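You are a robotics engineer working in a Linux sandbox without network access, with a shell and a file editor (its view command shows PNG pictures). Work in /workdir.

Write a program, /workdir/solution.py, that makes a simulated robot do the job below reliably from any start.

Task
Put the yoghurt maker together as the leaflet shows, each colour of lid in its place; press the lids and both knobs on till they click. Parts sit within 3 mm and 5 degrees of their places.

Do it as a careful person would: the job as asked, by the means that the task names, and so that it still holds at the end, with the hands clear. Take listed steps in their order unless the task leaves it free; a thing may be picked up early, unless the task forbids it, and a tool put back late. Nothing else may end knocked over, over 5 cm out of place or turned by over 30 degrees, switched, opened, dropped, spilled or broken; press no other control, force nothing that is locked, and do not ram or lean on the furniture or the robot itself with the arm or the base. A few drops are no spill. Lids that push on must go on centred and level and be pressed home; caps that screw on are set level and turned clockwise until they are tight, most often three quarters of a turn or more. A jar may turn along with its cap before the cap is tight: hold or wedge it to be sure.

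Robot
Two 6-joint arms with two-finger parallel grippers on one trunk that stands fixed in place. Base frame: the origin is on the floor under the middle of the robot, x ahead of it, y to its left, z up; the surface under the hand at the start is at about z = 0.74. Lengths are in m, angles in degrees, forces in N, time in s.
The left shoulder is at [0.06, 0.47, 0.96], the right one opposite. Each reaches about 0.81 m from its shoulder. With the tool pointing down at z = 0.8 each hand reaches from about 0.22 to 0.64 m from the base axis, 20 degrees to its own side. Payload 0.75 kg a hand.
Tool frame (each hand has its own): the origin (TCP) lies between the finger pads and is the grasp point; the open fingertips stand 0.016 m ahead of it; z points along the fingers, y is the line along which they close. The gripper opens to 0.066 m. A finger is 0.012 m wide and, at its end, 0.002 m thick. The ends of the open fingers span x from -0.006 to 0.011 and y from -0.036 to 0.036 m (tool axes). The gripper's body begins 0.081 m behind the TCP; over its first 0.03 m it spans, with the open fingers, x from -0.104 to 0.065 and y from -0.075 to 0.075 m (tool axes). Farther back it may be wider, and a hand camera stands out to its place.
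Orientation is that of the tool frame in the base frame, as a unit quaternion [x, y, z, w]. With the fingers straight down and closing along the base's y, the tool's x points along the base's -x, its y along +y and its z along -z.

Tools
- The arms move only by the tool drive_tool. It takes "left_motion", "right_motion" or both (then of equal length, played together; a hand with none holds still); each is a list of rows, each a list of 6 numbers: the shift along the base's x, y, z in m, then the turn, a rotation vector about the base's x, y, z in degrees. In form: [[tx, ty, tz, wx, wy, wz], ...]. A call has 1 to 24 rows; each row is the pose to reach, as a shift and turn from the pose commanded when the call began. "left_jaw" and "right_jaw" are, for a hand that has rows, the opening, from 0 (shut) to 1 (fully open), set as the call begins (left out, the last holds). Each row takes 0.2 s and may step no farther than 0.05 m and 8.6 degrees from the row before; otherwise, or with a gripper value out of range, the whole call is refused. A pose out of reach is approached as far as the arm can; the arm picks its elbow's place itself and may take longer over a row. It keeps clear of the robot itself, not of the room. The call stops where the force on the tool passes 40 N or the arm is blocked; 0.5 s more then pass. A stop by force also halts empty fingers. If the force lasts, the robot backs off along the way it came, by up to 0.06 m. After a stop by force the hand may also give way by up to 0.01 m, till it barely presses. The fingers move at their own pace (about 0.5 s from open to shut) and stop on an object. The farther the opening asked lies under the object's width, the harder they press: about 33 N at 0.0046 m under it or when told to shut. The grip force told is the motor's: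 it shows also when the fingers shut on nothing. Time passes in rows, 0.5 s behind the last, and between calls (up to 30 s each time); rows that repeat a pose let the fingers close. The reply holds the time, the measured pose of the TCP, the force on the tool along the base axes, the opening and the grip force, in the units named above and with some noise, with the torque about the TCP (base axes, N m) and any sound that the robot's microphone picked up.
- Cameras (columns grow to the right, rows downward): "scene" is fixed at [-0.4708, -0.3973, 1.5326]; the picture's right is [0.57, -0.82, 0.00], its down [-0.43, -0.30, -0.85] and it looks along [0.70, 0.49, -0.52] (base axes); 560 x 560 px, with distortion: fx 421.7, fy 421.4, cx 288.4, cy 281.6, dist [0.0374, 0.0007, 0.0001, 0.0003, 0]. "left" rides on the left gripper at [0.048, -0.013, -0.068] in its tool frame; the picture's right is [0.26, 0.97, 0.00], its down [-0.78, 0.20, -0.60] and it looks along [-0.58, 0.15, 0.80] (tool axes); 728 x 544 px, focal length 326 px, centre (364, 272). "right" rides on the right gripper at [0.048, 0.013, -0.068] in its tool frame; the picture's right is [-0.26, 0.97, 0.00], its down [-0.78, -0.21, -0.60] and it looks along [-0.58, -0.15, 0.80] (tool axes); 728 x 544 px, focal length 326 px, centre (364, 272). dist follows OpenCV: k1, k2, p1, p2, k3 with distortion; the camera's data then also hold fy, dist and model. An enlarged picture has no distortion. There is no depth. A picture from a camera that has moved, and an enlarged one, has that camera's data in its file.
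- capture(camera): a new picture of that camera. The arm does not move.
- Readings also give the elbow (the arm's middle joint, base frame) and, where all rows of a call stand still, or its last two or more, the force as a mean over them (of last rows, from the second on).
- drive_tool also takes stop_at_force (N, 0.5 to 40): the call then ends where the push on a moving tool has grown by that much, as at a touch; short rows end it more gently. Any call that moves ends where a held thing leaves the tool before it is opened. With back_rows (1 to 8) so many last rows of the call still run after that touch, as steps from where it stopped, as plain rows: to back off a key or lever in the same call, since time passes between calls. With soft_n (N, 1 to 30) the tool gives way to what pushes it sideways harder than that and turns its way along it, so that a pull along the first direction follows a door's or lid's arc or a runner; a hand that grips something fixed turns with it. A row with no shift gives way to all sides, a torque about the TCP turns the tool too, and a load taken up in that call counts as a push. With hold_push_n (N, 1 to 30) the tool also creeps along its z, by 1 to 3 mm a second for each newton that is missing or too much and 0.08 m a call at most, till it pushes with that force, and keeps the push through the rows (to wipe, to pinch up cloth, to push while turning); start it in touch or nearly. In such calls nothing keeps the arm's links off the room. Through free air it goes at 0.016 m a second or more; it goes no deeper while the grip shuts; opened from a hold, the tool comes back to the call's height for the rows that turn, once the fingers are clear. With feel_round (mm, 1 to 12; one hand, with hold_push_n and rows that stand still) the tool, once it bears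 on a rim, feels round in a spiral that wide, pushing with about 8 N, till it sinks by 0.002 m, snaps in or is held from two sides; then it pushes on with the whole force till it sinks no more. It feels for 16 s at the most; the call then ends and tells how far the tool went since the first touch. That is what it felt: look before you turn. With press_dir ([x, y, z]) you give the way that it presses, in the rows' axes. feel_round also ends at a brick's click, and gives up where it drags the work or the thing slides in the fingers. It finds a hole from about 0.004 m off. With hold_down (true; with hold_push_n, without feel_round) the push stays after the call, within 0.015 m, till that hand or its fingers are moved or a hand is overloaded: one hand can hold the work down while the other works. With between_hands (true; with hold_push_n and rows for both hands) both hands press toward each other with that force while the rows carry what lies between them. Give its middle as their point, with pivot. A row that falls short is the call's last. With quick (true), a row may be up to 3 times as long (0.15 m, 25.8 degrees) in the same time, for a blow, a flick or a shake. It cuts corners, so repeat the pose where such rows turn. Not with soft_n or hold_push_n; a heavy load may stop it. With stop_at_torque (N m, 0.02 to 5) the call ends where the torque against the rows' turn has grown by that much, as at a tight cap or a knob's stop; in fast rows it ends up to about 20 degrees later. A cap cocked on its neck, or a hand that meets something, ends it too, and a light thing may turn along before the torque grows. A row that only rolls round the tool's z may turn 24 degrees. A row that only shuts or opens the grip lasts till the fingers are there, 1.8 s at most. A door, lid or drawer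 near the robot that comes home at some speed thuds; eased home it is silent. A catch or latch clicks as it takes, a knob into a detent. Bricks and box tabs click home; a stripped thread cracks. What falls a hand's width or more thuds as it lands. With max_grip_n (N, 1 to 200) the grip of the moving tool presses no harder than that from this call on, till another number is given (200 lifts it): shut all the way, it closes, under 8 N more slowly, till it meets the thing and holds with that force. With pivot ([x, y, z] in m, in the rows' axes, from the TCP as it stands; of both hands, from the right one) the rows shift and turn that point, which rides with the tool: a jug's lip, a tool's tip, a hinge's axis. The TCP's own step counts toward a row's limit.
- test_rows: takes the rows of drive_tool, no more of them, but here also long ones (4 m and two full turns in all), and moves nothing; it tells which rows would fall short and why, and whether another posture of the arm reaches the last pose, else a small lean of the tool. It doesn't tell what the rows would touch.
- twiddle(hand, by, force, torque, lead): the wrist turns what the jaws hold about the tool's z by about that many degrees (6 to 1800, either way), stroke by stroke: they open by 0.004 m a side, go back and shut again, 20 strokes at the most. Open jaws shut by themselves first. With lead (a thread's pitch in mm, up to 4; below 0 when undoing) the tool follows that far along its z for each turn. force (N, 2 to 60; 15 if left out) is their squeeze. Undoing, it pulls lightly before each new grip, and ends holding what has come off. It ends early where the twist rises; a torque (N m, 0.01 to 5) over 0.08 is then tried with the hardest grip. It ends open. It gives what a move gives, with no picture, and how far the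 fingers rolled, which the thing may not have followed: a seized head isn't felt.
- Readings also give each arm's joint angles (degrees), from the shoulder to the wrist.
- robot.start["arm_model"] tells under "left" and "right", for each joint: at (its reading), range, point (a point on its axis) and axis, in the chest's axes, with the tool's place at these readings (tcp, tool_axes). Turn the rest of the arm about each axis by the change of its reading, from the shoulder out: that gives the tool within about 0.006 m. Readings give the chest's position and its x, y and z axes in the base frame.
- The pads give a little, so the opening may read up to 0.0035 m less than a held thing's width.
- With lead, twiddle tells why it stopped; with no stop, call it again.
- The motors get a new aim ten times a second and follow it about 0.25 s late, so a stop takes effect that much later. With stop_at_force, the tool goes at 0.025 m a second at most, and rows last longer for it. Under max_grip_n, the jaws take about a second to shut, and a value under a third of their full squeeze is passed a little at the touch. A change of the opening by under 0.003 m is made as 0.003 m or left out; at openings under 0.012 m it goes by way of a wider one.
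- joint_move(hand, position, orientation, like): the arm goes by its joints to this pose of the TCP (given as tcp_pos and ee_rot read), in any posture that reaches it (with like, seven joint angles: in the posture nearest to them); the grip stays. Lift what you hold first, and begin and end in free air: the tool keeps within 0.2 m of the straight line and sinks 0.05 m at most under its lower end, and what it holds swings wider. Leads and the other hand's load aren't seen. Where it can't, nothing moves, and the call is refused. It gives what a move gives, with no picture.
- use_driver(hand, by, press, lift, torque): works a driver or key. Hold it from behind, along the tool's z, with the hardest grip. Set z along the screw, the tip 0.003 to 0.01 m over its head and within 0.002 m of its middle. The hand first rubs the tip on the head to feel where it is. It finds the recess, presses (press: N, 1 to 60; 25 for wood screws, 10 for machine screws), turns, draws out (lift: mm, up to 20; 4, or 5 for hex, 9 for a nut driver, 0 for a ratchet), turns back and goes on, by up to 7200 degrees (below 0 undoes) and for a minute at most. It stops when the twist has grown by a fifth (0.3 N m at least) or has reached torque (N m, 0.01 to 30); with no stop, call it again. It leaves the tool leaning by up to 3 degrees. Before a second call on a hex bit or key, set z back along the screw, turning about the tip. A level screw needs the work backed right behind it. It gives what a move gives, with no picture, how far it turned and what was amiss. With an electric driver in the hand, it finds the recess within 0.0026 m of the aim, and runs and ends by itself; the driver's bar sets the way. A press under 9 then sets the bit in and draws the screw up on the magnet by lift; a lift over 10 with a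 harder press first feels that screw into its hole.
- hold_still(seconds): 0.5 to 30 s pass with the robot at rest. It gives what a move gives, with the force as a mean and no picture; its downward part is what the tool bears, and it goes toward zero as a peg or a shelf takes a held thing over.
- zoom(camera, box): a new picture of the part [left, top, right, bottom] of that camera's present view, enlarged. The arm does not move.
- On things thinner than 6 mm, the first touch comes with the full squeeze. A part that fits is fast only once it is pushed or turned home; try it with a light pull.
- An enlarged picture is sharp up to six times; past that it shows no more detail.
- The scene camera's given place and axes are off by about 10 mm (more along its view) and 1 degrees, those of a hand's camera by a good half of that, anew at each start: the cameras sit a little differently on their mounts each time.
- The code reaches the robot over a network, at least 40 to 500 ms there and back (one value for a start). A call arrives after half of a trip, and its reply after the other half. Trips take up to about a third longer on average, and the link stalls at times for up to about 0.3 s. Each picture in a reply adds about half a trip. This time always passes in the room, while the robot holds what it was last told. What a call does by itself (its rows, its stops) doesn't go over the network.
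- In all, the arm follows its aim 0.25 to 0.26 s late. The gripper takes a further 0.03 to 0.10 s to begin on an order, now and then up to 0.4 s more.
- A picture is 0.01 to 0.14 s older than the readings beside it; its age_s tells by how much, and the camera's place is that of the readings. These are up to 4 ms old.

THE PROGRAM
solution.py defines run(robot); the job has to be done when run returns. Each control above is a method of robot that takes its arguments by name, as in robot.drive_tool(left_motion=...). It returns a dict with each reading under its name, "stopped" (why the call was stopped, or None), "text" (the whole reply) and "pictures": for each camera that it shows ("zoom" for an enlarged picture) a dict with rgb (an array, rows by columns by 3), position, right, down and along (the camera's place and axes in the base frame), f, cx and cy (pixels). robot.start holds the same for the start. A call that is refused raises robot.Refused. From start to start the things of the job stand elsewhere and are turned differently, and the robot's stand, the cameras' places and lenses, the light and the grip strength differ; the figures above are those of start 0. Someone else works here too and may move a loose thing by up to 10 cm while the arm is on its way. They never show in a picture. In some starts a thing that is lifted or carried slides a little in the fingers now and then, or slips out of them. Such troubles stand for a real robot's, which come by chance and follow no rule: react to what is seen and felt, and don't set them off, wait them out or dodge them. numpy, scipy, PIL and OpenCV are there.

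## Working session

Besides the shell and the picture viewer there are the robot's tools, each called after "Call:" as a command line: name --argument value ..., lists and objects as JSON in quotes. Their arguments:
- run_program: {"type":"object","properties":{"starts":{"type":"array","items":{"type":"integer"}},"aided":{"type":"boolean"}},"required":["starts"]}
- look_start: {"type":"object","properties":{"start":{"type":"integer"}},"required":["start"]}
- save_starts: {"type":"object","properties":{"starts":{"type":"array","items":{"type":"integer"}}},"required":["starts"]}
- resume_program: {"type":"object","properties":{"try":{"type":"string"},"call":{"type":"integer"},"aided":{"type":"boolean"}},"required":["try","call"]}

Start 0 reads:
t: 0.0
left_tcp_pos: [0.2763, 0.0863, 1.0613]
left_ee_rot: [0.002, 1.0, 0.009, -0.005]
left_wrist_force: [0.3, 0.6, -0.4]
left_wrist_torque: [0.03, 0.01, 0.02]
left_opening: 0.0659
left_grip_force: 0.0
left_joint angles: [60.6, 17.3, 0.0, 66.5, 0.0, 97.4, 60.3]
left_elbow: [0.132, 0.3431, 1.229]
right_tcp_pos: [0.3581, -0.2148, 1.05]
right_ee_rot: [-0.002, 1.0, -0.007, -0.008]
right_wrist_force: [-0.4, -0.2, 0.3]
right_wrist_torque: [0.0, 0.0, 0.0]
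right_opening: 0.0659
right_grip_force: 0.1
right_joint angles: [40.6, 7.2, 0.0, 82.9, 0.0, 91.1, 40.2]
right_elbow: [0.133, -0.4069, 1.2501]
chest position: [-0.0001, -0.0001, 0.96]
chest axes: [[1.0, -0.0004, 0.0], [0.0004, 1.0, 0.0], [0.0, 0.0, 1.0]]
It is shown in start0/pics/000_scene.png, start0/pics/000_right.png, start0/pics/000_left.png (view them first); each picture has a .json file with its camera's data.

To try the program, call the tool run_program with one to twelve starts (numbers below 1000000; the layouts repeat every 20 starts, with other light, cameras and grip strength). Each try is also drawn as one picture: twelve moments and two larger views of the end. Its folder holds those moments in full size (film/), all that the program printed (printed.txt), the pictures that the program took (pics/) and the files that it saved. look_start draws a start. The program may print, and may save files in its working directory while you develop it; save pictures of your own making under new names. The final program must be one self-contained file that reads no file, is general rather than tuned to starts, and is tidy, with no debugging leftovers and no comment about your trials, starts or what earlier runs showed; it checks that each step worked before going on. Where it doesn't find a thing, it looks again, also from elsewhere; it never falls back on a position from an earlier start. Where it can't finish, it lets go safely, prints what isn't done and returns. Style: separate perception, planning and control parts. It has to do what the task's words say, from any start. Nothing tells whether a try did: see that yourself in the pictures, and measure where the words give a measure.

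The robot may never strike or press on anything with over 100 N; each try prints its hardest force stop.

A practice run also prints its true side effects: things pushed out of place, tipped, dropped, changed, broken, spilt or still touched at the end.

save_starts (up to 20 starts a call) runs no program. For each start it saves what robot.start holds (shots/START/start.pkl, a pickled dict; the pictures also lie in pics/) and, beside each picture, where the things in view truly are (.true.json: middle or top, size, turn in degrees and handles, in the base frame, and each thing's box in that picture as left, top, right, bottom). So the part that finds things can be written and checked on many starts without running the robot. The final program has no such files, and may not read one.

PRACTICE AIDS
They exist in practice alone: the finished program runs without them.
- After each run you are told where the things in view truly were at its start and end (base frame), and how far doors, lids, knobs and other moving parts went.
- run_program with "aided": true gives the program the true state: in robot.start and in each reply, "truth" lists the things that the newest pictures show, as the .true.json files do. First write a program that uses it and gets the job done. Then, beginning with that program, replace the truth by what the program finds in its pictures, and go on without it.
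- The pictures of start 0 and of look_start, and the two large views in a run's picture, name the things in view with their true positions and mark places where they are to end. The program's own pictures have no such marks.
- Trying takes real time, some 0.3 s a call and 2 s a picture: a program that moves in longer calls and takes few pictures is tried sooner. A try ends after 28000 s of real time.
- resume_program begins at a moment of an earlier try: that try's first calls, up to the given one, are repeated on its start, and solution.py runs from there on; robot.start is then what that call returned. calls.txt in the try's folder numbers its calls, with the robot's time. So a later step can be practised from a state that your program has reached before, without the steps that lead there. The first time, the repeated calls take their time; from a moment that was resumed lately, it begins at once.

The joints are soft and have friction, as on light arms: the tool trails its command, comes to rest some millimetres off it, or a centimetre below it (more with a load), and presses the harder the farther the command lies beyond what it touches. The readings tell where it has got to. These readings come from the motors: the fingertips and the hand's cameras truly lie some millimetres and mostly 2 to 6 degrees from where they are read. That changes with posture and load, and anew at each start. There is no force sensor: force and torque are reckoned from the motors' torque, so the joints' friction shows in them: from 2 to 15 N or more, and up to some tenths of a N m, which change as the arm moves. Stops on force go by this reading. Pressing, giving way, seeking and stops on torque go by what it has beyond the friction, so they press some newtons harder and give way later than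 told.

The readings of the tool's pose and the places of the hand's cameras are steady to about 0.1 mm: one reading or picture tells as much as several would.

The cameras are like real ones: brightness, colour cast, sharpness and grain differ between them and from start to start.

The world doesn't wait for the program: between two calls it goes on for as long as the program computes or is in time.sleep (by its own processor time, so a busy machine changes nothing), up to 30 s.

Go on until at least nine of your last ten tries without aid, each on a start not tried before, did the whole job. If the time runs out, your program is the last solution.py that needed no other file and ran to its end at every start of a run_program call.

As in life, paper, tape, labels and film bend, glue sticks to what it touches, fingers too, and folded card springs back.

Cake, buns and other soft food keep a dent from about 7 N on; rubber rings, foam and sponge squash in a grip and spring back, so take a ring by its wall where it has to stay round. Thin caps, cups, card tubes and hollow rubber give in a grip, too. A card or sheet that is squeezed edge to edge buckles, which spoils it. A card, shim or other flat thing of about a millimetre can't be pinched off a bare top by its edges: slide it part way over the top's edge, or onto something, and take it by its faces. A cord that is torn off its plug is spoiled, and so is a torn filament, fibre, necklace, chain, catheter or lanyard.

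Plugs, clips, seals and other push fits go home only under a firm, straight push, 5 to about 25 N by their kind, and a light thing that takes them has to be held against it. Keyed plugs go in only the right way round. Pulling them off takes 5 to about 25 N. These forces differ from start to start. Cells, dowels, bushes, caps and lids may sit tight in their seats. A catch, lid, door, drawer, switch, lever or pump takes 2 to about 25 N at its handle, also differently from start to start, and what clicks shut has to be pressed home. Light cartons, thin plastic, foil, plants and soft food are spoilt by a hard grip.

```bash
cd /workdir; ls -laR . | head -50; for f in start0/pics/*.json; do echo $f; cat $f; echo; done; nproc; free -g; python3 -c "import numpy, scipy, cv2, PIL, sys; print(sys.version, numpy.__version__, scipy.__version__, cv2.__version__, PIL.__version__)"
```

```text
.:
total 16
drwxr-xr-x  4 agent agent 4096 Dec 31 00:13 .
drwxr-xr-x 22 root  root  4096 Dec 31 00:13 ..
drwxr-xr-x  2 agent agent 4096 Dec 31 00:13 pics
drwxr-xr-x  3 agent agent 4096 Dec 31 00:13 start0

./pics:
total 8
drwxr-xr-x 2 agent agent 4096 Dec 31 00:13 .
drwxr-xr-x 4 agent agent 4096 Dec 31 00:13 ..

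./start0:
total 12
drwxr-xr-x 3 agent agent 4096 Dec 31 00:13 .
drwxr-xr-x 4 agent agent 4096 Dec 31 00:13 ..
drwxr-xr-x 2 agent agent 4096 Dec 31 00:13 pics

./start0/pics:
total 1688
drwxr-xr-x 2 agent agent   4096 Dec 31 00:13 .
drwxr-xr-x 3 agent agent   4096 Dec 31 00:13 ..
-rw-r--r-- 1 agent agent    196 Jan  1  1970 000_left.json
-rw-r--r-- 1 agent agent 659248 Jan  1  1970 000_left.png
-rw-r--r-- 1 agent agent    198 Jan  1  1970 000_right.json
-rw-r--r-- 1 agent agent 567990 Jan  1  1970 000_right.png
-rw-r--r-- 1 agent agent    276 Jan  1  1970 000_scene.json
-rw-r--r-- 1 agent agent 478474 Jan  1  1970 000_scene.png
start0/pics/000_left.json
{"position": [0.2291, 0.073, 1.1289], "right": [-0.2523, 0.9674, 0.0216], "down": [0.7825, 0.191, 0.5926], "along": [0.5691, 0.1664, -0.8053], "f": 325.6, "cx": 364.0, "cy": 272.0, "age_s": 0.031}
start0/pics/000_right.json
{"position": [0.3122, -0.2016, 1.1181], "right": [0.2507, 0.968, -0.0149], "down": [0.7857, -0.1944, 0.5872], "along": [0.5655, -0.159, -0.8093], "f": 325.6, "cx": 364.0, "cy": 272.0, "age_s": 0.03}
start0/pics/000_scene.json
{"position": [-0.4708, -0.3973, 1.5326], "right": [0.5715, -0.8206, 0.0], "down": [-0.4299, -0.2994, -0.8518], "along": [0.699, 0.4868, -0.5239], "f": 421.7, "cx": 288.4, "cy": 281.6, "fy": 421.4, "dist": [0.0374, 0.0007, 0.0001, 0.0003, 0], "model": "radial", "age_s": 0.107}
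2
               total        used        free      shared  buff/cache   available
Mem:               3           0           3           0           0           3
Swap:              0           0           0
3.13.15 (main, Aug  5 2026, 12:25:43) [GCC 15.3.0] 2.3.5 1.16.1 4.12.0 12.3.0
```

View /workdir/start0/pics/000_scene.png

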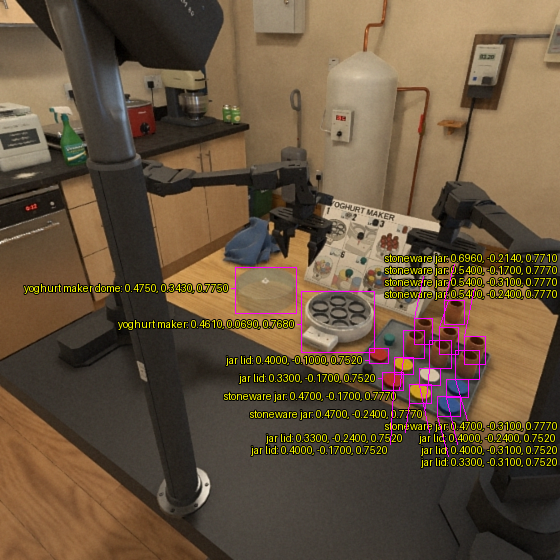

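View /workdir/start0/pics/000_right.png

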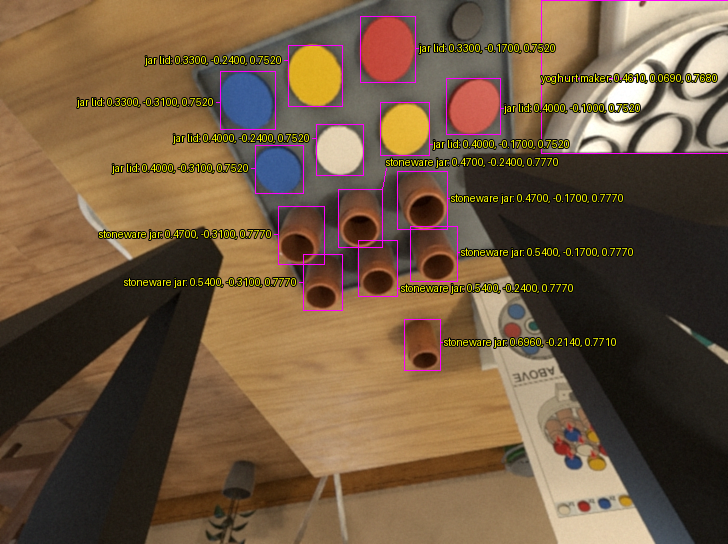

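View /workdir/start0/pics/000_left.png

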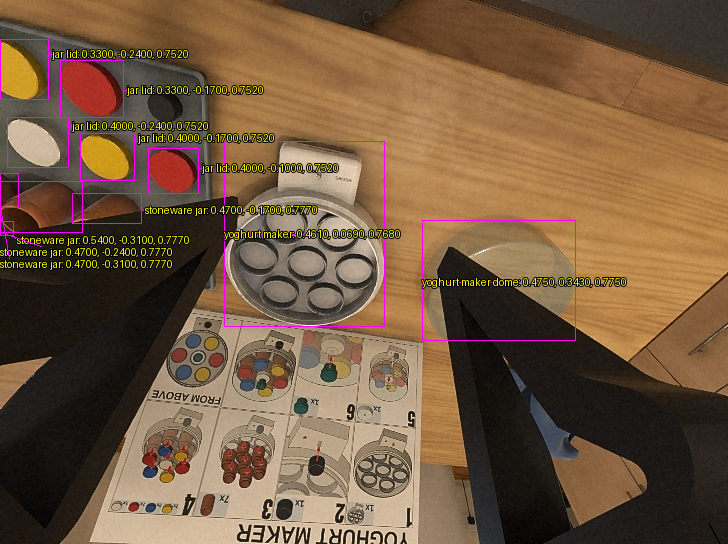

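Call:
save_starts --starts '[0,1,2,3,4,5,6,7,8,9,10,11,12,13,14,15,16,17,18,19]'

```text
shots/0: start.pkl, pics/000_scene.true.json, pics/000_right.true.json, pics/000_left.true.json
shots/1: start.pkl, pics/000_scene.true.json, pics/000_right.true.json, pics/000_left.true.json
shots/2: start.pkl, pics/000_scene.true.json, pics/000_right.true.json, pics/000_left.true.json
shots/3: start.pkl, pics/000_scene.true.json, pics/000_right.true.json, pics/000_left.true.json
shots/4: start.pkl, pics/000_scene.true.json, pics/000_right.true.json, pics/000_left.true.json
shots/5: start.pkl, pics/000_scene.true.json, pics/000_right.true.json, pics/000_left.true.json
shots/6: start.pkl, pics/000_scene.true.json, pics/000_right.true.json, pics/000_left.true.json
shots/7: start.pkl, pics/000_scene.true.json, pics/000_right.true.json, pics/000_left.true.json
shots/8: start.pkl, pics/000_scene.true.json, pics/000_right.true.json, pics/000_left.true.json
shots/9: start.pkl, pics/000_scene.true.json, pics/000_right.true.json, pics/000_left.true.json
shots/10: start.pkl, pics/000_scene.true.json, pics/000_right.true.json, pics/000_left.true.json
shots/11: start.pkl, pics/000_scene.true.json, pics/000_right.true.json, pics/000_left.true.json
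shots/12: start.pkl, pics/000_scene.true.json, pics/000_right.true.json, pics/000_left.true.json
shots/13: start.pkl, pics/000_scene.true.json, pics/000_right.true.json, pics/000_left.true.json
shots/14: start.pkl, pics/000_scene.true.json, pics/000_right.true.json, pics/000_left.true.json
shots/15: start.pkl, pics/000_scene.true.json, pics/000_right.true.json, pics/000_left.true.json
shots/16: start.pkl, pics/000_scene.true.json, pics/000_right.true.json, pics/000_left.true.json
shots/17: start.pkl, pics/000_scene.true.json, pics/000_right.true.json, pics/000_left.true.json
shots/18: start.pkl, pics/000_scene.true.json, pics/000_right.true.json, pics/000_left.true.json
shots/19: start.pkl, pics/000_scene.true.json, pics/000_right.true.json, pics/000_left.true.json
```

```bash
cd /workdir; ls -R shots/0; for f in shots/0/pics/*.true.json; do echo $f; cat $f; echo; done; python3 -c "
import pickle
d=pickle.load(open('shots/0/start.pkl','rb'))
for k,v in d.items():
    if k=='pictures':
        for c,p in v.items(): print(c,{a:(b.shape if hasattr(b,'shape') and a=='rgb' else b) for a,b in p.items()})
    else: print(k,repr(v))
"
```

```text
shots/0:
pics
start.pkl

shots/0/pics:
000_left.json
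000_left.png
000_left.true.json
000_right.json
000_right.png
000_right.true.json
000_scene.json
000_scene.png
000_scene.true.json
shots/0/pics/000_left.true.json
{"time_s": 0.0, "things": [{"name": "yoghurt maker", "centre": [0.461, 0.069, 0.768], "size": [0.206, 0.25, 0.056], "yaw": -89.0, "tilt": 0, "foot_top_z": [0.74, 0.796], "box": [224, 141, 384, 326]}, {"name": "stoneware jar", "centre": [0.54, -0.24, 0.777], "size": [0.046, 0.046, 0.062], "yaw": 180.0, "tilt": 0, "foot_top_z": [0.746, 0.808]}, {"name": "stoneware jar", "centre": [0.54, -0.31, 0.777], "size": [0.046, 0.046, 0.062], "yaw": 180.0, "tilt": 0, "foot_top_z": [0.746, 0.808], "box": [0, 221, 13, 235]}, {"name": "stoneware jar", "centre": [0.47, -0.24, 0.777], "size": [0.046, 0.046, 0.062], "yaw": 180.0, "tilt": 0, "foot_top_z": [0.746, 0.808], "box": [0, 181, 82, 232]}, {"name": "stoneware jar", "centre": [0.47, -0.31, 0.777], "size": [0.046, 0.046, 0.062], "yaw": 180.0, "tilt": 0, "foot_top_z": [0.746, 0.808], "box": [0, 173, 18, 207]}, {"name": "stoneware jar", "centre": [0.54, -0.17, 0.777], "size": [0.046, 0.046, 0.062], "yaw": 180.0, "tilt": 0, "foot_top_z": [0.746, 0.808]}, {"name": "stoneware jar", "centre": [0.47, -0.17, 0.777], "size": [0.046, 0.046, 0.062], "yaw": 180.0, "tilt": 0, "foot_top_z": [0.746, 0.808], "box": [72, 193, 141, 223]}, {"name": "stoneware jar", "centre": [0.696, -0.214, 0.771], "size": [0.046, 0.046, 0.062], "yaw": -126.0, "tilt": 0, "foot_top_z": [0.74, 0.802]}, {"name": "yoghurt maker dome", "centre": [0.475, 0.343, 0.775], "size": [0.202, 0.202, 0.07], "yaw": -169.0, "tilt": 0, "foot_top_z": [0.74, 0.809], "box": [422, 220, 575, 340]}, {"name": "jar lid", "centre": [0.4, -0.24, 0.752], "size": [0.049, 0.049, 0.013], "yaw": 180.0, "tilt": 0, "foot_top_z": [0.746, 0.759],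 "box": [7, 117, 68, 167]}, {"name": "jar lid", "centre": [0.33, -0.17, 0.752], "size": [0.049, 0.049, 0.013], "yaw": 180.0, "tilt": 0, "foot_top_z": [0.746, 0.759], "box": [60, 60, 123, 117]}, {"name": "jar lid", "centre": [0.4, -0.31, 0.752], "size": [0.049, 0.049, 0.013], "yaw": 180.0, "tilt": 0, "foot_top_z": [0.746, 0.759]}, {"name": "jar lid", "centre": [0.33, -0.24, 0.752], "size": [0.049, 0.049, 0.013], "yaw": 180.0, "tilt": 0, "foot_top_z": [0.746, 0.759], "box": [0, 39, 48, 99]}, {"name": "jar lid", "centre": [0.4, -0.1, 0.752], "size": [0.049, 0.049, 0.013], "yaw": 180.0, "tilt": 0, "foot_top_z": [0.746, 0.759], "box": [148, 148, 198, 193]}, {"name": "jar lid", "centre": [0.4, -0.17, 0.752], "size": [0.049, 0.049, 0.013], "yaw": 180.0, "tilt": 0, "foot_top_z": [0.746, 0.759], "box": [80, 133, 134, 180]}, {"name": "jar lid", "centre": [0.33, -0.31, 0.752], "size": [0.049, 0.049, 0.013], "yaw": 180.0, "tilt": 0, "foot_top_z": [0.746, 0.759]}]}
shots/0/pics/000_right.true.json
{"time_s": 0.0, "things": [{"name": "yoghurt maker", "centre": [0.461, 0.069, 0.768], "size": [0.206, 0.25, 0.056], "yaw": -89.0, "tilt": 0, "foot_top_z": [0.74, 0.796], "box": [541, 0, 728, 153]}, {"name": "stoneware jar", "centre": [0.54, -0.24, 0.777], "size": [0.046, 0.046, 0.062], "yaw": 180.0, "tilt": 0, "foot_top_z": [0.746, 0.808], "box": [358, 240, 397, 296]}, {"name": "stoneware jar", "centre": [0.54, -0.31, 0.777], "size": [0.046, 0.046, 0.062], "yaw": 180.0, "tilt": 0, "foot_top_z": [0.746, 0.808], "box": [303, 254, 342, 310]}, {"name": "stoneware jar", "centre": [0.47, -0.24, 0.777], "size": [0.046, 0.046, 0.062], "yaw": 180.0, "tilt": 0, "foot_top_z": [0.746, 0.808], "box": [338, 189, 382, 247]}, {"name": "stoneware jar", "centre": [0.47, -0.31, 0.777], "size": [0.046, 0.046,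 0.062], "yaw": 180.0, "tilt": 0, "foot_top_z": [0.746, 0.808], "box": [278, 206, 324, 264]}, {"name": "stoneware jar", "centre": [0.54, -0.17, 0.777], "size": [0.046, 0.046, 0.062], "yaw": 180.0, "tilt": 0, "foot_top_z": [0.746, 0.808], "box": [410, 226, 457, 281]}, {"name": "stoneware jar", "centre": [0.47, -0.17, 0.777], "size": [0.046, 0.046, 0.062], "yaw": 180.0, "tilt": 0, "foot_top_z": [0.746, 0.808], "box": [397, 171, 447, 229]}, {"name": "stoneware jar", "centre": [0.696, -0.214, 0.771], "size": [0.046, 0.046, 0.062], "yaw": -126.0, "tilt": 0, "foot_top_z": [0.74, 0.802], "box": [404, 319, 440, 370]}, {"name": "yoghurt maker dome", "centre": [0.475, 0.343, 0.775], "size": [0.202, 0.202, 0.07], "yaw": -169.0, "tilt": 0, "foot_top_z": [0.74, 0.809]}, {"name": "jar lid", "centre": [0.4, -0.24, 0.752], "size": [0.049, 0.049, 0.013], "yaw": 180.0, "tilt": 0, "foot_top_z": [0.746, 0.759], "box": [316, 124, 363, 175]}, {"name": "jar lid", "centre": [0.33, -0.17, 0.752], "size": [0.049, 0.049, 0.013], "yaw": 180.0, "tilt": 0, "foot_top_z": [0.746, 0.759], "box": [360, 16, 415, 82]}, {"name": "jar lid", "centre": [0.4, -0.31, 0.752], "size": [0.049, 0.049, 0.013], "yaw": 180.0, "tilt": 0, "foot_top_z": [0.746, 0.759], "box": [255, 145, 303, 193]}, {"name": "jar lid", "centre": [0.33, -0.24, 0.752], "size": [0.049, 0.049, 0.013], "yaw": 180.0, "tilt": 0, "foot_top_z": [0.746, 0.759], "box": [288, 45, 342, 106]}, {"name": "jar lid", "centre": [0.4, -0.1, 0.752], "size": [0.049, 0.049, 0.013], "yaw": 180.0, "tilt": 0, "foot_top_z": [0.746, 0.759], "box": [446, 78, 500, 134]}, {"name": "jar lid", "centre": [0.4, -0.17, 0.752], "size": [0.049, 0.049, 0.013], "yaw": 180.0, "tilt": 0, "foot_top_z": [0.746, 0.759], "box": [380, 102, 429, 155]}, {"name": "jar lid", "centre": [0.33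, -0.31, 0.752], "size": [0.049, 0.049, 0.013], "yaw": 180.0, "tilt": 0, "foot_top_z": [0.746, 0.759], "box": [220, 71, 275, 129]}]}
shots/0/pics/000_scene.true.json
{"time_s": 0.0, "things": [{"name": "yoghurt maker", "centre": [0.461, 0.069, 0.768], "size": [0.206, 0.25, 0.056], "yaw": -89.0, "tilt": 0, "foot_top_z": [0.74, 0.796], "box": [301, 291, 374, 352]}, {"name": "stoneware jar", "centre": [0.54, -0.24, 0.777], "size": [0.046, 0.046, 0.062], "yaw": 180.0, "tilt": 0, "foot_top_z": [0.746, 0.808], "box": [439, 327, 458, 354]}, {"name": "stoneware jar", "centre": [0.54, -0.31, 0.777], "size": [0.046, 0.046, 0.062], "yaw": 180.0, "tilt": 0, "foot_top_z": [0.746, 0.808], "box": [464, 336, 485, 364]}, {"name": "stoneware jar", "centre": [0.47, -0.24, 0.777], "size": [0.046, 0.046, 0.062], "yaw": 180.0, "tilt": 0, "foot_top_z": [0.746, 0.808], "box": [429, 340, 451, 368]}, {"name": "stoneware jar", "centre": [0.47, -0.31, 0.777], "size": [0.046, 0.046, 0.062], "yaw": 180.0, "tilt": 0, "foot_top_z": [0.746, 0.808], "box": [455, 350, 479, 379]}, {"name": "stoneware jar", "centre": [0.54, -0.17, 0.777], "size": [0.046, 0.046, 0.062], "yaw": 180.0, "tilt": 0, "foot_top_z": [0.746, 0.808], "box": [414, 318, 432, 344]}, {"name": "stoneware jar", "centre": [0.47, -0.17, 0.777], "size": [0.046, 0.046, 0.062], "yaw": 180.0, "tilt": 0, "foot_top_z": [0.746, 0.808], "box": [403, 330, 424, 358]}, {"name": "stoneware jar", "centre": [0.696, -0.214, 0.771], "size": [0.046, 0.046, 0.062], "yaw": -126.0, "tilt": 0, "foot_top_z": [0.74, 0.802], "box": [444, 300, 464, 324]}, {"name": "yoghurt maker dome", "centre": [0.475, 0.343, 0.775], "size": [0.202, 0.202, 0.07], "yaw": -169.0, "tilt": 0, "foot_top_z": [0.74, 0.809], "box": [235, 267, 296, 313]}, {"name": "jar lid", "centre": [0.4,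 -0.24, 0.752], "size": [0.049, 0.049, 0.013], "yaw": 180.0, "tilt": 0, "foot_top_z": [0.746, 0.759], "box": [419, 368, 440, 385]}, {"name": "jar lid", "centre": [0.33, -0.17, 0.752], "size": [0.049, 0.049, 0.013], "yaw": 180.0, "tilt": 0, "foot_top_z": [0.746, 0.759], "box": [382, 372, 403, 390]}, {"name": "jar lid", "centre": [0.4, -0.31, 0.752], "size": [0.049, 0.049, 0.013], "yaw": 180.0, "tilt": 0, "foot_top_z": [0.746, 0.759], "box": [446, 379, 468, 397]}, {"name": "jar lid", "centre": [0.33, -0.24, 0.752], "size": [0.049, 0.049, 0.013], "yaw": 180.0, "tilt": 0, "foot_top_z": [0.746, 0.759], "box": [409, 384, 431, 403]}, {"name": "jar lid", "centre": [0.4, -0.1, 0.752], "size": [0.049, 0.049, 0.013], "yaw": 180.0, "tilt": 0, "foot_top_z": [0.746, 0.759], "box": [369, 348, 388, 363]}, {"name": "jar lid", "centre": [0.4, -0.17, 0.752], "size": [0.049, 0.049, 0.013], "yaw": 180.0, "tilt": 0, "foot_top_z": [0.746, 0.759], "box": [394, 357, 413, 374]}, {"name": "jar lid", "centre": [0.33, -0.31, 0.752], "size": [0.049, 0.049, 0.013], "yaw": 180.0, "tilt": 0, "foot_top_z": [0.746, 0.759], "box": [437, 396, 460, 416]}]}
stopped None
text 't: 0.0\nleft_tcp_pos: [0.2763, 0.0863, 1.0613]\nleft_ee_rot: [0.002, 1.0, 0.009, -0.005]\nleft_wrist_force: [0.3, 0.6, -0.4]\nleft_wrist_torque: [0.03, 0.01, 0.02]\nleft_opening: 0.0659\nleft_grip_force: 0.0\nleft_joint angles: [60.6, 17.3, 0.0, 66.5, 0.0, 97.4, 60.3]\nleft_elbow: [0.132, 0.3431, 1.229]\nright_tcp_pos: [0.3581, -0.2148, 1.05]\nright_ee_rot: [-0.002, 1.0, -0.007, -0.008]\nright_wrist_force: [-0.4, -0.2, 0.3]\nright_wrist_torque: [0.0, 0.0, 0.0]\nright_opening: 0.0659\nright_grip_force: 0.1\nright_joint angles: [40.6, 7.2, 0.0, 82.9, 0.0, 91.1, 40.2]\nright_elbow: [0.133, -0.4069, 1.2501]\nchest position: [-0.0001, -0.0001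, 0.96]\nchest axes: [[1.0, -0.0004, 0.0], [0.0004, 1.0, 0.0], [0.0, 0.0, 1.0]]'
t 0.0
left_tcp_pos [0.2763, 0.0863, 1.0613]
left_ee_rot [0.002, 1.0, 0.009, -0.005]
left_wrist_force [0.3, 0.6, -0.4]
left_wrist_torque [0.03, 0.01, 0.02]
left_opening 0.0659
left_grip_force 0.0
left_joint angles [60.6, 17.3, 0.0, 66.5, 0.0, 97.4, 60.3]
left_elbow [0.132, 0.3431, 1.229]
right_tcp_pos [0.3581, -0.2148, 1.05]
right_ee_rot [-0.002, 1.0, -0.007, -0.008]
right_wrist_force [-0.4, -0.2, 0.3]
right_wrist_torque [0.0, 0.0, 0.0]
right_opening 0.0659
right_grip_force 0.1
right_joint angles [40.6, 7.2, 0.0, 82.9, 0.0, 91.1, 40.2]
right_elbow [0.133, -0.4069, 1.2501]
chest position [-0.0001, -0.0001, 0.96]
chest axes [[1.0, -0.0004, 0.0], [0.0004, 1.0, 0.0], [0.0, 0.0, 1.0]]
scene {'position': array([-0.4708, -0.3973,  1.5326]), 'right': array([ 0.5715, -0.8206,  0.    ]), 'down': array([-0.4299, -0.2994, -0.8518]), 'along': array([ 0.699 ,  0.4868, -0.5239]), 'f': 421.7, 'cx': 288.4, 'cy': 281.6, 'fy': 421.4, 'dist': array([0.0374, 0.0007, 0.0001, 0.0003, 0.    ]), 'model': 'radial', 'age_s': 0.107, 'rgb': (560, 560, 3)}
right {'position': array([ 0.3122, -0.2016,  1.1181]), 'right': array([ 0.2507,  0.968 , -0.0149]), 'down': array([ 0.7857, -0.1944,  0.5872]), 'along': array([ 0.5655, -0.159 , -0.8093]), 'f': 325.6, 'cx': 364.0, 'cy': 272.0, 'age_s': 0.03, 'rgb': (544, 728, 3)}
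left {'position': array([0.2291, 0.073 , 1.1289]), 'right': array([-0.2523,  0.9674,  0.0216]), 'down': array([0.7825, 0.191 , 0.5926]), 'along': array([ 0.5691,  0.1664, -0.8053]), 'f': 325.6, 'cx': 364.0, 'cy': 272.0, 'age_s': 0.031, 'rgb': (544, 728, 3)}
arm_model {'left': {'at': [60.58, 17.32, 0.0, 66.49, 0.04, 97.37, 60.31], 'range': [[-175.0, 175.0], [-104.0, 70.0], [0.0, 0.0], [2.0, 178.0], [-175.0, 175.0], [-105.0, 126.0], [-175.0, 175.0]], 'point': [[0.06, 0.47, -0.048], [0.06, 0.47, 0.0], [0.06, 0.47, 0.0], [0.1318, 0.3427, 0.2687], [0.2295, 0.1695, 0.2902], [0.2783, 0.0829, 0.301], [0.2772, 0.0847, 0.1963]], 'axis': [[0.0, 0.0, -1.0], [0.871, 0.4912, 0.0], [0.0, 0.0, 0.0], [0.871, 0.4912, 0.0], [-0.4883, 0.866, -0.1078], [0.8711, 0.4911, -0.0007], [0.0107, -0.0176, 0.9998]], 'slides': [False, False, False, False, False, False, False], 'tcp': [0.2762, 0.0864, 0.1013], 'tool_axes': [[-0.9999, 0.0039, 0.01], [0.0041, 0.9998, 0.0176], [-0.0099, 0.0176, -0.9998]]}, 'right': {'at': [40.56, 7.18, 0.0, 82.94, 0.0, 91.05, 40.24], 'range': [[-175.0, 175.0], [-104.0, 70.0], [0.0, 0.0], [2.0, 178.0], [-175.0, 175.0], [-105.0, 126.0], [-175.0, 175.0]], 'point': [[0.06, -0.47, -0.0481], [0.06, -0.47, 0.0], [0.06, -0.47, 0.0], [0.1334, -0.4072, 0.2902], [0.2853, -0.2771, 0.2897], [0.3613, -0.2121, 0.2895], [0.3597, -0.2135, 0.1848]], 'axis': [[0.0, 0.0, 1.0], [-0.6503, 0.7597, 0.0], [0.0, 0.0, 0.0], [-0.6503, 0.7597, 0.0], [0.7597, 0.6503, -0.0022], [-0.6503, 0.7597, 0.0001], [-0.0157, -0.0133, -0.9998]], 'slides': [False, False, False, False, False, False, False], 'tcp': [0.3582, -0.2148, 0.0898], 'tool_axes': [[-0.9999, -0.0047, 0.015], [-0.0049, 0.9999, -0.0132], [-0.0149, -0.0133, -0.9998]]}}
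```

```bash
cd /workdir; mkdir -p w; cat > w/mont.py <<'E'
import pickle, numpy as np, sys
from PIL import Image, ImageDraw
def mont(ims, cols, name, labels=None):
    w=max(i.shape[1] for i in ims); h=max(i.shape[0] for i in ims)
    rows=(len(ims)+cols-1)//cols
    M=Image.new('RGB',(w*cols,h*rows))
    d=ImageDraw.Draw(M)
    for k,i in enumerate(ims):
        M.paste(Image.fromarray(i),((k%cols)*w,(k//cols)*h))
        if labels: d.text(((k%cols)*w+3,(k//cols)*h+3),str(labels[k]),fill=(0,255,0))
    M.save(name)
if __name__=='__main__':
    S=[pickle.load(open(f'shots/{s}/start.pkl','rb')) for s in range(20)]
    for g in range(0,20,4):
        ims=[];lab=[]
        for s in range(g,g+4):
            for c in ['scene','left','right']:
                ims.append(S[s]['pictures'][c]['rgb']);lab.append(f'{s} {c}')
        mont(ims,3,f'w/m{g}.png',lab)
    import json
    for s in range(20):
        T=json.load(open(f'shots/{s}/pics/000_scene.true.json'))['things']
        print(s,S[s]['left_tcp_pos'],S[s]['right_tcp_pos'],S[s]['chest position'],S[s]['chest axes'][0])
        for t in T:
            if 'jar' not in t['name']: print('   ',t['name'],t['centre'],t['size'],t['yaw'],t['foot_top_z'])
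        print('    jars',[tuple(t['centre']) for t in T if t['name'].endswith('jar')], set(t['name'] for t in T), set(tuple(t['size']) for t in T if 'jar' in t['name']))
        print('    lids',[tuple(t['centre']) for t in T if t['name'].endswith('lid')])
E
python3 w/mont.py
```

```text
0 [0.2763, 0.0863, 1.0613] [0.3581, -0.2148, 1.05] [-0.0001, -0.0001, 0.96] [1.0, -0.0004, 0.0]
    yoghurt maker [0.461, 0.069, 0.768] [0.206, 0.25, 0.056] -89.0 [0.74, 0.796]
    yoghurt maker dome [0.475, 0.343, 0.775] [0.202, 0.202, 0.07] -169.0 [0.74, 0.809]
    jars [(0.54, -0.24, 0.777), (0.54, -0.31, 0.777), (0.47, -0.24, 0.777), (0.47, -0.31, 0.777), (0.54, -0.17, 0.777), (0.47, -0.17, 0.777), (0.696, -0.214, 0.771)] {'yoghurt maker dome', 'yoghurt maker', 'stoneware jar', 'jar lid'} {(0.046, 0.046, 0.062), (0.049, 0.049, 0.013)}
    lids [(0.4, -0.24, 0.752), (0.33, -0.17, 0.752), (0.4, -0.31, 0.752), (0.33, -0.24, 0.752), (0.4, -0.1, 0.752), (0.4, -0.17, 0.752), (0.33, -0.31, 0.752)]
1 [0.2802, 0.0723, 1.0816] [0.3194, -0.1505, 1.0449] [0.0001, -0.0001, 0.9598] [1.0, -0.0004, 0.0]
    yoghurt maker [0.398, 0.078, 0.768] [0.206, 0.25, 0.056] -83.0 [0.74, 0.796]
    yoghurt maker dome [0.361, 0.359, 0.775] [0.202, 0.202, 0.07] 24.0 [0.74, 0.809]
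    jars [(0.49, -0.24, 0.777), (0.49, -0.31, 0.777), (0.42, -0.24, 0.777), (0.42, -0.31, 0.777), (0.49, -0.17, 0.777), (0.42, -0.17, 0.777), (0.502, -0.095, 0.777)] {'yoghurt maker dome', 'yoghurt maker', 'stoneware jar', 'jar lid'} {(0.046, 0.046, 0.062), (0.049, 0.049, 0.013)}
    lids [(0.35, -0.24, 0.752), (0.28, -0.17, 0.752), (0.35, -0.31, 0.752), (0.28, -0.24, 0.752), (0.35, -0.1, 0.752), (0.35, -0.17, 0.752), (0.28, -0.31, 0.752)]
2 [0.3476, 0.0607, 0.9937] [0.3562, -0.2186, 1.0492] [-0.0, 0.0003, 0.9599] [1.0, -0.0004, 0.0]
    yoghurt maker [0.451, 0.031, 0.768] [0.206, 0.25, 0.056] -92.0 [0.74, 0.796]
    yoghurt maker dome [0.456, 0.304, 0.775] [0.202, 0.202, 0.07] -176.0 [0.74, 0.809]
    jars [(0.54, -0.29, 0.777), (0.54, -0.36, 0.777), (0.47, -0.29, 0.777), (0.47, -0.36, 0.777), (0.54, -0.22, 0.777), (0.47, -0.22, 0.777), (0.54, -0.15, 0.777)] {'yoghurt maker dome', 'yoghurt maker', 'stoneware jar', 'jar lid'} {(0.046, 0.046, 0.062), (0.049, 0.049, 0.013)}
    lids [(0.4, -0.29, 0.752), (0.33, -0.22, 0.752), (0.4, -0.36, 0.752), (0.33, -0.29, 0.752), (0.4, -0.15, 0.752), (0.4, -0.22, 0.752), (0.33, -0.36, 0.752)]
3 [0.3343, 0.1156, 1.0024] [0.3529, -0.223, 1.0042] [-0.0, 0.0001, 0.96] [1.0, -0.0004, 0.0]
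    yoghurt maker [0.383, 0.093, 0.768] [0.206, 0.25, 0.056] -86.0 [0.74, 0.796]
    yoghurt maker dome [0.43, 0.325, 0.775] [0.202, 0.202, 0.07] -90.0 [0.74, 0.809]
    jars [(0.49, -0.24, 0.777), (0.49, -0.31, 0.777), (0.42, -0.24, 0.777), (0.42, -0.31, 0.777), (0.49, -0.17, 0.777), (0.42, -0.17, 0.777), (0.49, -0.1, 0.777)] {'yoghurt maker dome', 'yoghurt maker', 'stoneware jar', 'jar lid'} {(0.046, 0.046, 0.062), (0.049, 0.049, 0.013)}
    lids [(0.35, -0.24, 0.752), (0.28, -0.17, 0.752), (0.35, -0.31, 0.752), (0.28, -0.24, 0.752), (0.35, -0.1, 0.752), (0.35, -0.17, 0.752), (0.28, -0.31, 0.752)]
4 [0.3471, 0.0605, 0.9589] [0.4046, -0.27, 1.0253] [0.0001, 0.0001, 0.9599] [1.0, -0.0004, 0.0]
    yoghurt maker [0.487, 0.024, 0.768] [0.206, 0.25, 0.056] -90.0 [0.74, 0.796]
    yoghurt maker dome [0.506, 0.274, 0.775] [0.202, 0.202, 0.07] -86.0 [0.74, 0.809]
    jars [(0.59, -0.29, 0.777), (0.59, -0.36, 0.777), (0.52, -0.29, 0.777), (0.52, -0.36, 0.777), (0.59, -0.22, 0.777), (0.52, -0.22, 0.777), (0.701, -0.384, 0.771)] {'yoghurt maker dome', 'yoghurt maker', 'stoneware jar', 'jar lid'} {(0.046, 0.046, 0.062), (0.049, 0.049, 0.013)}
    lids [(0.45, -0.29, 0.752), (0.38, -0.22, 0.752), (0.45, -0.36, 0.752), (0.38, -0.29, 0.752), (0.45, -0.15, 0.752), (0.45, -0.22, 0.752), (0.38, -0.36, 0.752)]
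5 [0.3446, 0.0761, 1.0286] [0.4037, -0.3017, 1.0369] [0.0001, -0.0001, 0.9601] [1.0, -0.0004, 0.0]
    yoghurt maker [0.493, 0.017, 0.768] [0.206, 0.25, 0.056] -78.0 [0.74, 0.796]
    yoghurt maker dome [0.481, 0.318, 0.775] [0.202, 0.202, 0.07] -73.0 [0.74, 0.809]
    jars [(0.59, -0.34, 0.777), (0.59, -0.41, 0.777), (0.52, -0.34, 0.777), (0.52, -0.41, 0.777), (0.59, -0.27, 0.777), (0.52, -0.27, 0.777), (0.59, -0.2, 0.777)] {'yoghurt maker dome', 'yoghurt maker', 'stoneware jar', 'jar lid'} {(0.046, 0.046, 0.062), (0.049, 0.049, 0.013)}
    lids [(0.45, -0.34, 0.752), (0.38, -0.27, 0.752), (0.45, -0.41, 0.752), (0.38, -0.34, 0.752), (0.45, -0.2, 0.752), (0.45, -0.27, 0.752), (0.38, -0.41, 0.752)]
6 [0.2811, 0.0688, 1.0677] [0.3472, -0.2331, 1.0711] [-0.0001, -0.0001, 0.96] [1.0, -0.0004, 0.0]
    yoghurt maker [0.471, 0.02, 0.768] [0.206, 0.25, 0.056] -88.0 [0.74, 0.796]
    yoghurt maker dome [0.422, 0.26, 0.775] [0.202, 0.202, 0.07] 86.0 [0.74, 0.809]
    jars [(0.54, -0.29, 0.777), (0.54, -0.36, 0.777), (0.47, -0.29, 0.777), (0.47, -0.36, 0.777), (0.54, -0.22, 0.777), (0.47, -0.22, 0.777), (0.544, -0.139, 0.777)] {'yoghurt maker dome', 'yoghurt maker', 'stoneware jar', 'jar lid'} {(0.046, 0.046, 0.062), (0.049, 0.049, 0.013)}
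    lids [(0.4, -0.29, 0.752), (0.33, -0.22, 0.752), (0.4, -0.36, 0.752), (0.33, -0.29, 0.752), (0.4, -0.15, 0.752), (0.4, -0.22, 0.752), (0.33, -0.36, 0.752)]
7 [0.3292, 0.129, 1.0347] [0.3886, -0.1497, 0.9599] [0.0, 0.0, 0.9598] [1.0, 0.0, 0.0]
    yoghurt maker [0.423, 0.123, 0.768] [0.206, 0.25, 0.056] -91.0 [0.74, 0.796]
    yoghurt maker dome [0.481, 0.39, 0.775] [0.202, 0.202, 0.07] -88.0 [0.74, 0.809]
    jars [(0.54, -0.19, 0.777), (0.54, -0.26, 0.777), (0.47, -0.19, 0.777), (0.47, -0.26, 0.777), (0.54, -0.12, 0.777), (0.47, -0.12, 0.777), (0.633, -0.277, 0.771)] {'yoghurt maker dome', 'yoghurt maker', 'stoneware jar', 'jar lid'} {(0.046, 0.046, 0.062), (0.049, 0.049, 0.013)}
    lids [(0.4, -0.19, 0.752), (0.33, -0.12, 0.752), (0.4, -0.26, 0.752), (0.33, -0.19, 0.752), (0.4, -0.05, 0.752), (0.4, -0.12, 0.752), (0.33, -0.26, 0.752)]
8 [0.2728, 0.0966, 1.0527] [0.3653, -0.2011, 1.001] [-0.0, -0.0002, 0.96] [1.0, -0.0004, 0.0]
    yoghurt maker [0.416, 0.067, 0.768] [0.206, 0.25, 0.056] -94.0 [0.74, 0.796]
    yoghurt maker dome [0.401, 0.321, 0.775] [0.202, 0.202, 0.07] -92.0 [0.74, 0.809]
    jars [(0.49, -0.24, 0.777), (0.49, -0.31, 0.777), (0.42, -0.24, 0.777), (0.42, -0.31, 0.777), (0.49, -0.17, 0.777), (0.42, -0.17, 0.777), (0.49, -0.1, 0.777)] {'yoghurt maker dome', 'yoghurt maker', 'stoneware jar', 'jar lid'} {(0.046, 0.046, 0.062), (0.049, 0.049, 0.013)}
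    lids [(0.35, -0.24, 0.752), (0.28, -0.17, 0.752), (0.35, -0.31, 0.752), (0.28, -0.24, 0.752), (0.35, -0.1, 0.752), (0.35, -0.17, 0.752), (0.28, -0.31, 0.752)]
9 [0.2765, 0.0864, 1.0569] [0.3896, -0.2309, 0.9866] [0.0001, -0.0, 0.9601] [1.0, -0.0004, 0.0]
    yoghurt maker [0.524, 0.101, 0.768] [0.206, 0.25, 0.056] -89.0 [0.74, 0.796]
    yoghurt maker dome [0.533, 0.336, 0.775] [0.202, 0.202, 0.07] -91.0 [0.74, 0.809]
    jars [(0.59, -0.24, 0.777), (0.59, -0.31, 0.777), (0.52, -0.24, 0.777), (0.52, -0.31, 0.777), (0.59, -0.17, 0.777), (0.52, -0.17, 0.777), (0.721, -0.205, 0.771)] {'yoghurt maker dome', 'yoghurt maker', 'stoneware jar', 'jar lid'} {(0.046, 0.046, 0.062), (0.049, 0.049, 0.013)}
    lids [(0.45, -0.24, 0.752), (0.38, -0.17, 0.752), (0.45, -0.31, 0.752), (0.38, -0.24, 0.752), (0.45, -0.1, 0.752), (0.45, -0.17, 0.752), (0.38, -0.31, 0.752)]
10 [0.2799, 0.0731, 1.0869] [0.2641, -0.7689, 1.006] [0.0, 0.0001, 0.96] [1.0, -0.0004, 0.0]
    yoghurt maker [0.51, -0.021, 0.768] [0.206, 0.25, 0.056] -95.0 [0.74, 0.796]
    yoghurt maker dome [0.481, 0.329, 0.775] [0.202, 0.202, 0.07] 90.0 [0.74, 0.809]
    jars [(0.59, -0.34, 0.777), (0.59, -0.41, 0.777), (0.52, -0.34, 0.777), (0.52, -0.41, 0.777), (0.59, -0.27, 0.777), (0.52, -0.27, 0.777), (0.733, -0.331, 0.771)] {'yoghurt maker dome', 'yoghurt maker', 'stoneware jar', 'jar lid'} {(0.046, 0.046, 0.062), (0.049, 0.049, 0.013)}
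    lids [(0.45, -0.34, 0.752), (0.38, -0.27, 0.752), (0.45, -0.41, 0.752), (0.38, -0.34, 0.752), (0.45, -0.2, 0.752), (0.45, -0.27, 0.752), (0.38, -0.41, 0.752)]
11 [0.3372, 0.1044, 1.0103] [0.3226, -0.1433, 1.0257] [-0.0001, 0.0, 0.9599] [1.0, -0.0004, 0.0]
    yoghurt maker [0.461, 0.075, 0.768] [0.206, 0.25, 0.056] -91.0 [0.74, 0.796]
    yoghurt maker dome [0.463, 0.328, 0.775] [0.202, 0.202, 0.07] -83.0 [0.74, 0.809]
    jars [(0.54, -0.24, 0.777), (0.54, -0.31, 0.777), (0.47, -0.24, 0.777), (0.47, -0.31, 0.777), (0.54, -0.17, 0.777), (0.47, -0.17, 0.777), (0.54, -0.1, 0.777)] {'yoghurt maker dome', 'yoghurt maker', 'stoneware jar', 'jar lid'} {(0.046, 0.046, 0.062), (0.049, 0.049, 0.013)}
    lids [(0.4, -0.24, 0.752), (0.33, -0.17, 0.752), (0.4, -0.31, 0.752), (0.33, -0.24, 0.752), (0.4, -0.1, 0.752), (0.4, -0.17, 0.752), (0.33, -0.31, 0.752)]
12 [0.2691, 0.1086, 1.0597] [0.3254, -0.1367, 1.044] [-0.0001, -0.0002, 0.96] [1.0, -0.0004, 0.0]
    yoghurt maker [0.458, 0.084, 0.768] [0.206, 0.25, 0.056] -87.0 [0.74, 0.796]
    yoghurt maker dome [0.48, 0.319, 0.775] [0.202, 0.202, 0.07] -89.0 [0.74, 0.809]
    jars [(0.54, -0.24, 0.777), (0.54, -0.31, 0.777), (0.47, -0.24, 0.777), (0.47, -0.31, 0.777), (0.54, -0.17, 0.777), (0.47, -0.17, 0.777), (0.641, -0.216, 0.771)] {'yoghurt maker dome', 'yoghurt maker', 'stoneware jar', 'jar lid'} {(0.046, 0.046, 0.062), (0.049, 0.049, 0.013)}
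    lids [(0.4, -0.24, 0.752), (0.33, -0.17, 0.752), (0.4, -0.31, 0.752), (0.33, -0.24, 0.752), (0.4, -0.1, 0.752), (0.4, -0.17, 0.752), (0.33, -0.31, 0.752)]
13 [0.3477, 0.056, 0.959] [0.3853, -0.2155, 1.01] [-0.0001, 0.0001, 0.9603] [1.0, -0.0004, 0.0]
    yoghurt maker [0.451, 0.032, 0.768] [0.206, 0.25, 0.056] -95.0 [0.74, 0.796]
    yoghurt maker dome [0.463, 0.324, 0.775] [0.202, 0.202, 0.07] -80.0 [0.74, 0.809]
    jars [(0.54, -0.29, 0.777), (0.54, -0.36, 0.777), (0.47, -0.29, 0.777), (0.47, -0.36, 0.777), (0.54, -0.22, 0.777), (0.47, -0.22, 0.777), (0.639, -0.254, 0.771)] {'yoghurt maker dome', 'yoghurt maker', 'stoneware jar', 'jar lid'} {(0.046, 0.046, 0.062), (0.049, 0.049, 0.013)}
    lids [(0.4, -0.29, 0.752), (0.33, -0.22, 0.752), (0.4, -0.36, 0.752), (0.33, -0.29, 0.752), (0.4, -0.15, 0.752), (0.4, -0.22, 0.752), (0.33, -0.36, 0.752)]
14 [0.3602, 0.2111, 0.9981] [0.3355, -0.7044, 0.9933] [-0.0001, -0.0, 0.96] [1.0, 0.0, 0.0]
    yoghurt maker [0.5, 0.123, 0.768] [0.206, 0.25, 0.056] -87.0 [0.74, 0.796]
    yoghurt maker dome [0.503, 0.384, 0.775] [0.202, 0.202, 0.07] -98.0 [0.74, 0.809]
    jars [(0.59, -0.19, 0.777), (0.59, -0.26, 0.777), (0.52, -0.19, 0.777), (0.52, -0.26, 0.777), (0.59, -0.12, 0.777), (0.52, -0.12, 0.777), (0.59, -0.05, 0.777)] {'yoghurt maker dome', 'yoghurt maker', 'stoneware jar', 'jar lid'} {(0.046, 0.046, 0.062), (0.049, 0.049, 0.013)}
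    lids [(0.45, -0.19, 0.752), (0.38, -0.12, 0.752), (0.45, -0.26, 0.752), (0.38, -0.19, 0.752), (0.45, -0.05, 0.752), (0.45, -0.12, 0.752), (0.38, -0.26, 0.752)]
15 [0.2851, 0.0485, 1.039] [0.4418, -0.3838, 0.9862] [0.0001, 0.0001, 0.9598] [1.0, 0.0, 0.0]
    yoghurt maker [0.405, 0.019, 0.768] [0.206, 0.25, 0.056] -89.0 [0.74, 0.796]
    yoghurt maker dome [0.362, 0.251, 0.775] [0.202, 0.202, 0.07] 86.0 [0.74, 0.809]
    jars [(0.49, -0.29, 0.777), (0.49, -0.36, 0.777), (0.42, -0.29, 0.777), (0.42, -0.36, 0.777), (0.49, -0.22, 0.777), (0.42, -0.22, 0.777), (0.635, -0.364, 0.771)] {'yoghurt maker dome', 'yoghurt maker', 'stoneware jar', 'jar lid'} {(0.046, 0.046, 0.062), (0.049, 0.049, 0.013)}
    lids [(0.35, -0.29, 0.752), (0.28, -0.22, 0.752), (0.35, -0.36, 0.752), (0.28, -0.29, 0.752), (0.35, -0.15, 0.752), (0.35, -0.22, 0.752), (0.28, -0.36, 0.752)]
16 [0.3481, 0.0547, 1.0001] [0.3599, -0.2122, 1.0482] [0.0001, 0.0001, 0.9598] [1.0, -0.0004, 0.0]
    yoghurt maker [0.448, 0.035, 0.768] [0.206, 0.25, 0.056] -90.0 [0.74, 0.796]
    yoghurt maker dome [0.446, 0.286, 0.775] [0.202, 0.202, 0.07] -68.0 [0.74, 0.809]
    jars [(0.54, -0.29, 0.777), (0.54, -0.36, 0.777), (0.47, -0.29, 0.777), (0.47, -0.36, 0.777), (0.54, -0.22, 0.777), (0.47, -0.22, 0.777), (0.672, -0.41, 0.771)] {'yoghurt maker dome', 'yoghurt maker', 'stoneware jar', 'jar lid'} {(0.046, 0.046, 0.062), (0.049, 0.049, 0.013)}
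    lids [(0.4, -0.29, 0.752), (0.33, -0.22, 0.752), (0.4, -0.36, 0.752), (0.33, -0.29, 0.752), (0.4, -0.15, 0.752), (0.4, -0.22, 0.752), (0.33, -0.36, 0.752)]
17 [0.3063, 0.1787, 1.0801] [0.3462, -0.0648, 1.0213] [-0.0001, 0.0002, 0.96] [1.0, -0.0004, 0.0]
    yoghurt maker [0.443, 0.172, 0.768] [0.206, 0.25, 0.056] -89.0 [0.74, 0.796]
    yoghurt maker dome [0.462, 0.434, 0.775] [0.202, 0.202, 0.07] -83.0 [0.74, 0.809]
    jars [(0.54, -0.14, 0.777), (0.54, -0.21, 0.777), (0.47, -0.14, 0.777), (0.47, -0.21, 0.777), (0.54, -0.07, 0.777), (0.47, -0.07, 0.777), (0.54, 0.0, 0.777)] {'yoghurt maker dome', 'yoghurt maker', 'stoneware jar', 'jar lid'} {(0.046, 0.046, 0.062), (0.049, 0.049, 0.013)}
    lids [(0.4, -0.14, 0.752), (0.33, -0.07, 0.752), (0.4, -0.21, 0.752), (0.33, -0.14, 0.752), (0.4, 0.0, 0.752), (0.4, -0.07, 0.752), (0.33, -0.21, 0.752)]
18 [0.3461, 0.0666, 0.9949] [0.4147, -0.273, 0.9813] [0.0, 0.0, 0.96] [1.0, -0.0004, 0.0]
    yoghurt maker [0.47, 0.024, 0.768] [0.206, 0.25, 0.056] -92.0 [0.74, 0.796]
    yoghurt maker dome [0.452, 0.272, 0.775] [0.202, 0.202, 0.07] 15.0 [0.74, 0.809]
    jars [(0.54, -0.29, 0.777), (0.54, -0.36, 0.777), (0.47, -0.29, 0.777), (0.47, -0.36, 0.777), (0.54, -0.22, 0.777), (0.47, -0.22, 0.777), (0.696, -0.34, 0.771)] {'yoghurt maker dome', 'yoghurt maker', 'stoneware jar', 'jar lid'} {(0.046, 0.046, 0.062), (0.049, 0.049, 0.013)}
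    lids [(0.4, -0.29, 0.752), (0.33, -0.22, 0.752), (0.4, -0.36, 0.752), (0.33, -0.29, 0.752), (0.4, -0.15, 0.752), (0.4, -0.22, 0.752), (0.33, -0.36, 0.752)]
19 [0.2812, 0.0685, 1.0813] [0.3368, -0.2478, 1.0782] [-0.0001, 0.0001, 0.9599] [1.0, -0.0004, 0.0]
    yoghurt maker [0.429, 0.049, 0.768] [0.206, 0.25, 0.056] -89.0 [0.74, 0.796]
    yoghurt maker dome [0.459, 0.339, 0.775] [0.202, 0.202, 0.07] 104.0 [0.74, 0.809]
    jars [(0.54, -0.29, 0.777), (0.54, -0.36, 0.777), (0.47, -0.29, 0.777), (0.47, -0.36, 0.777), (0.54, -0.22, 0.777), (0.47, -0.22, 0.777), (0.61, -0.342, 0.771)] {'yoghurt maker dome', 'yoghurt maker', 'stoneware jar', 'jar lid'} {(0.046, 0.046, 0.062), (0.049, 0.049, 0.013)}
    lids [(0.4, -0.29, 0.752), (0.33, -0.22, 0.752), (0.4, -0.36, 0.752), (0.33, -0.29, 0.752), (0.4, -0.15, 0.752), (0.4, -0.22, 0.752), (0.33, -0.36, 0.752)]
```

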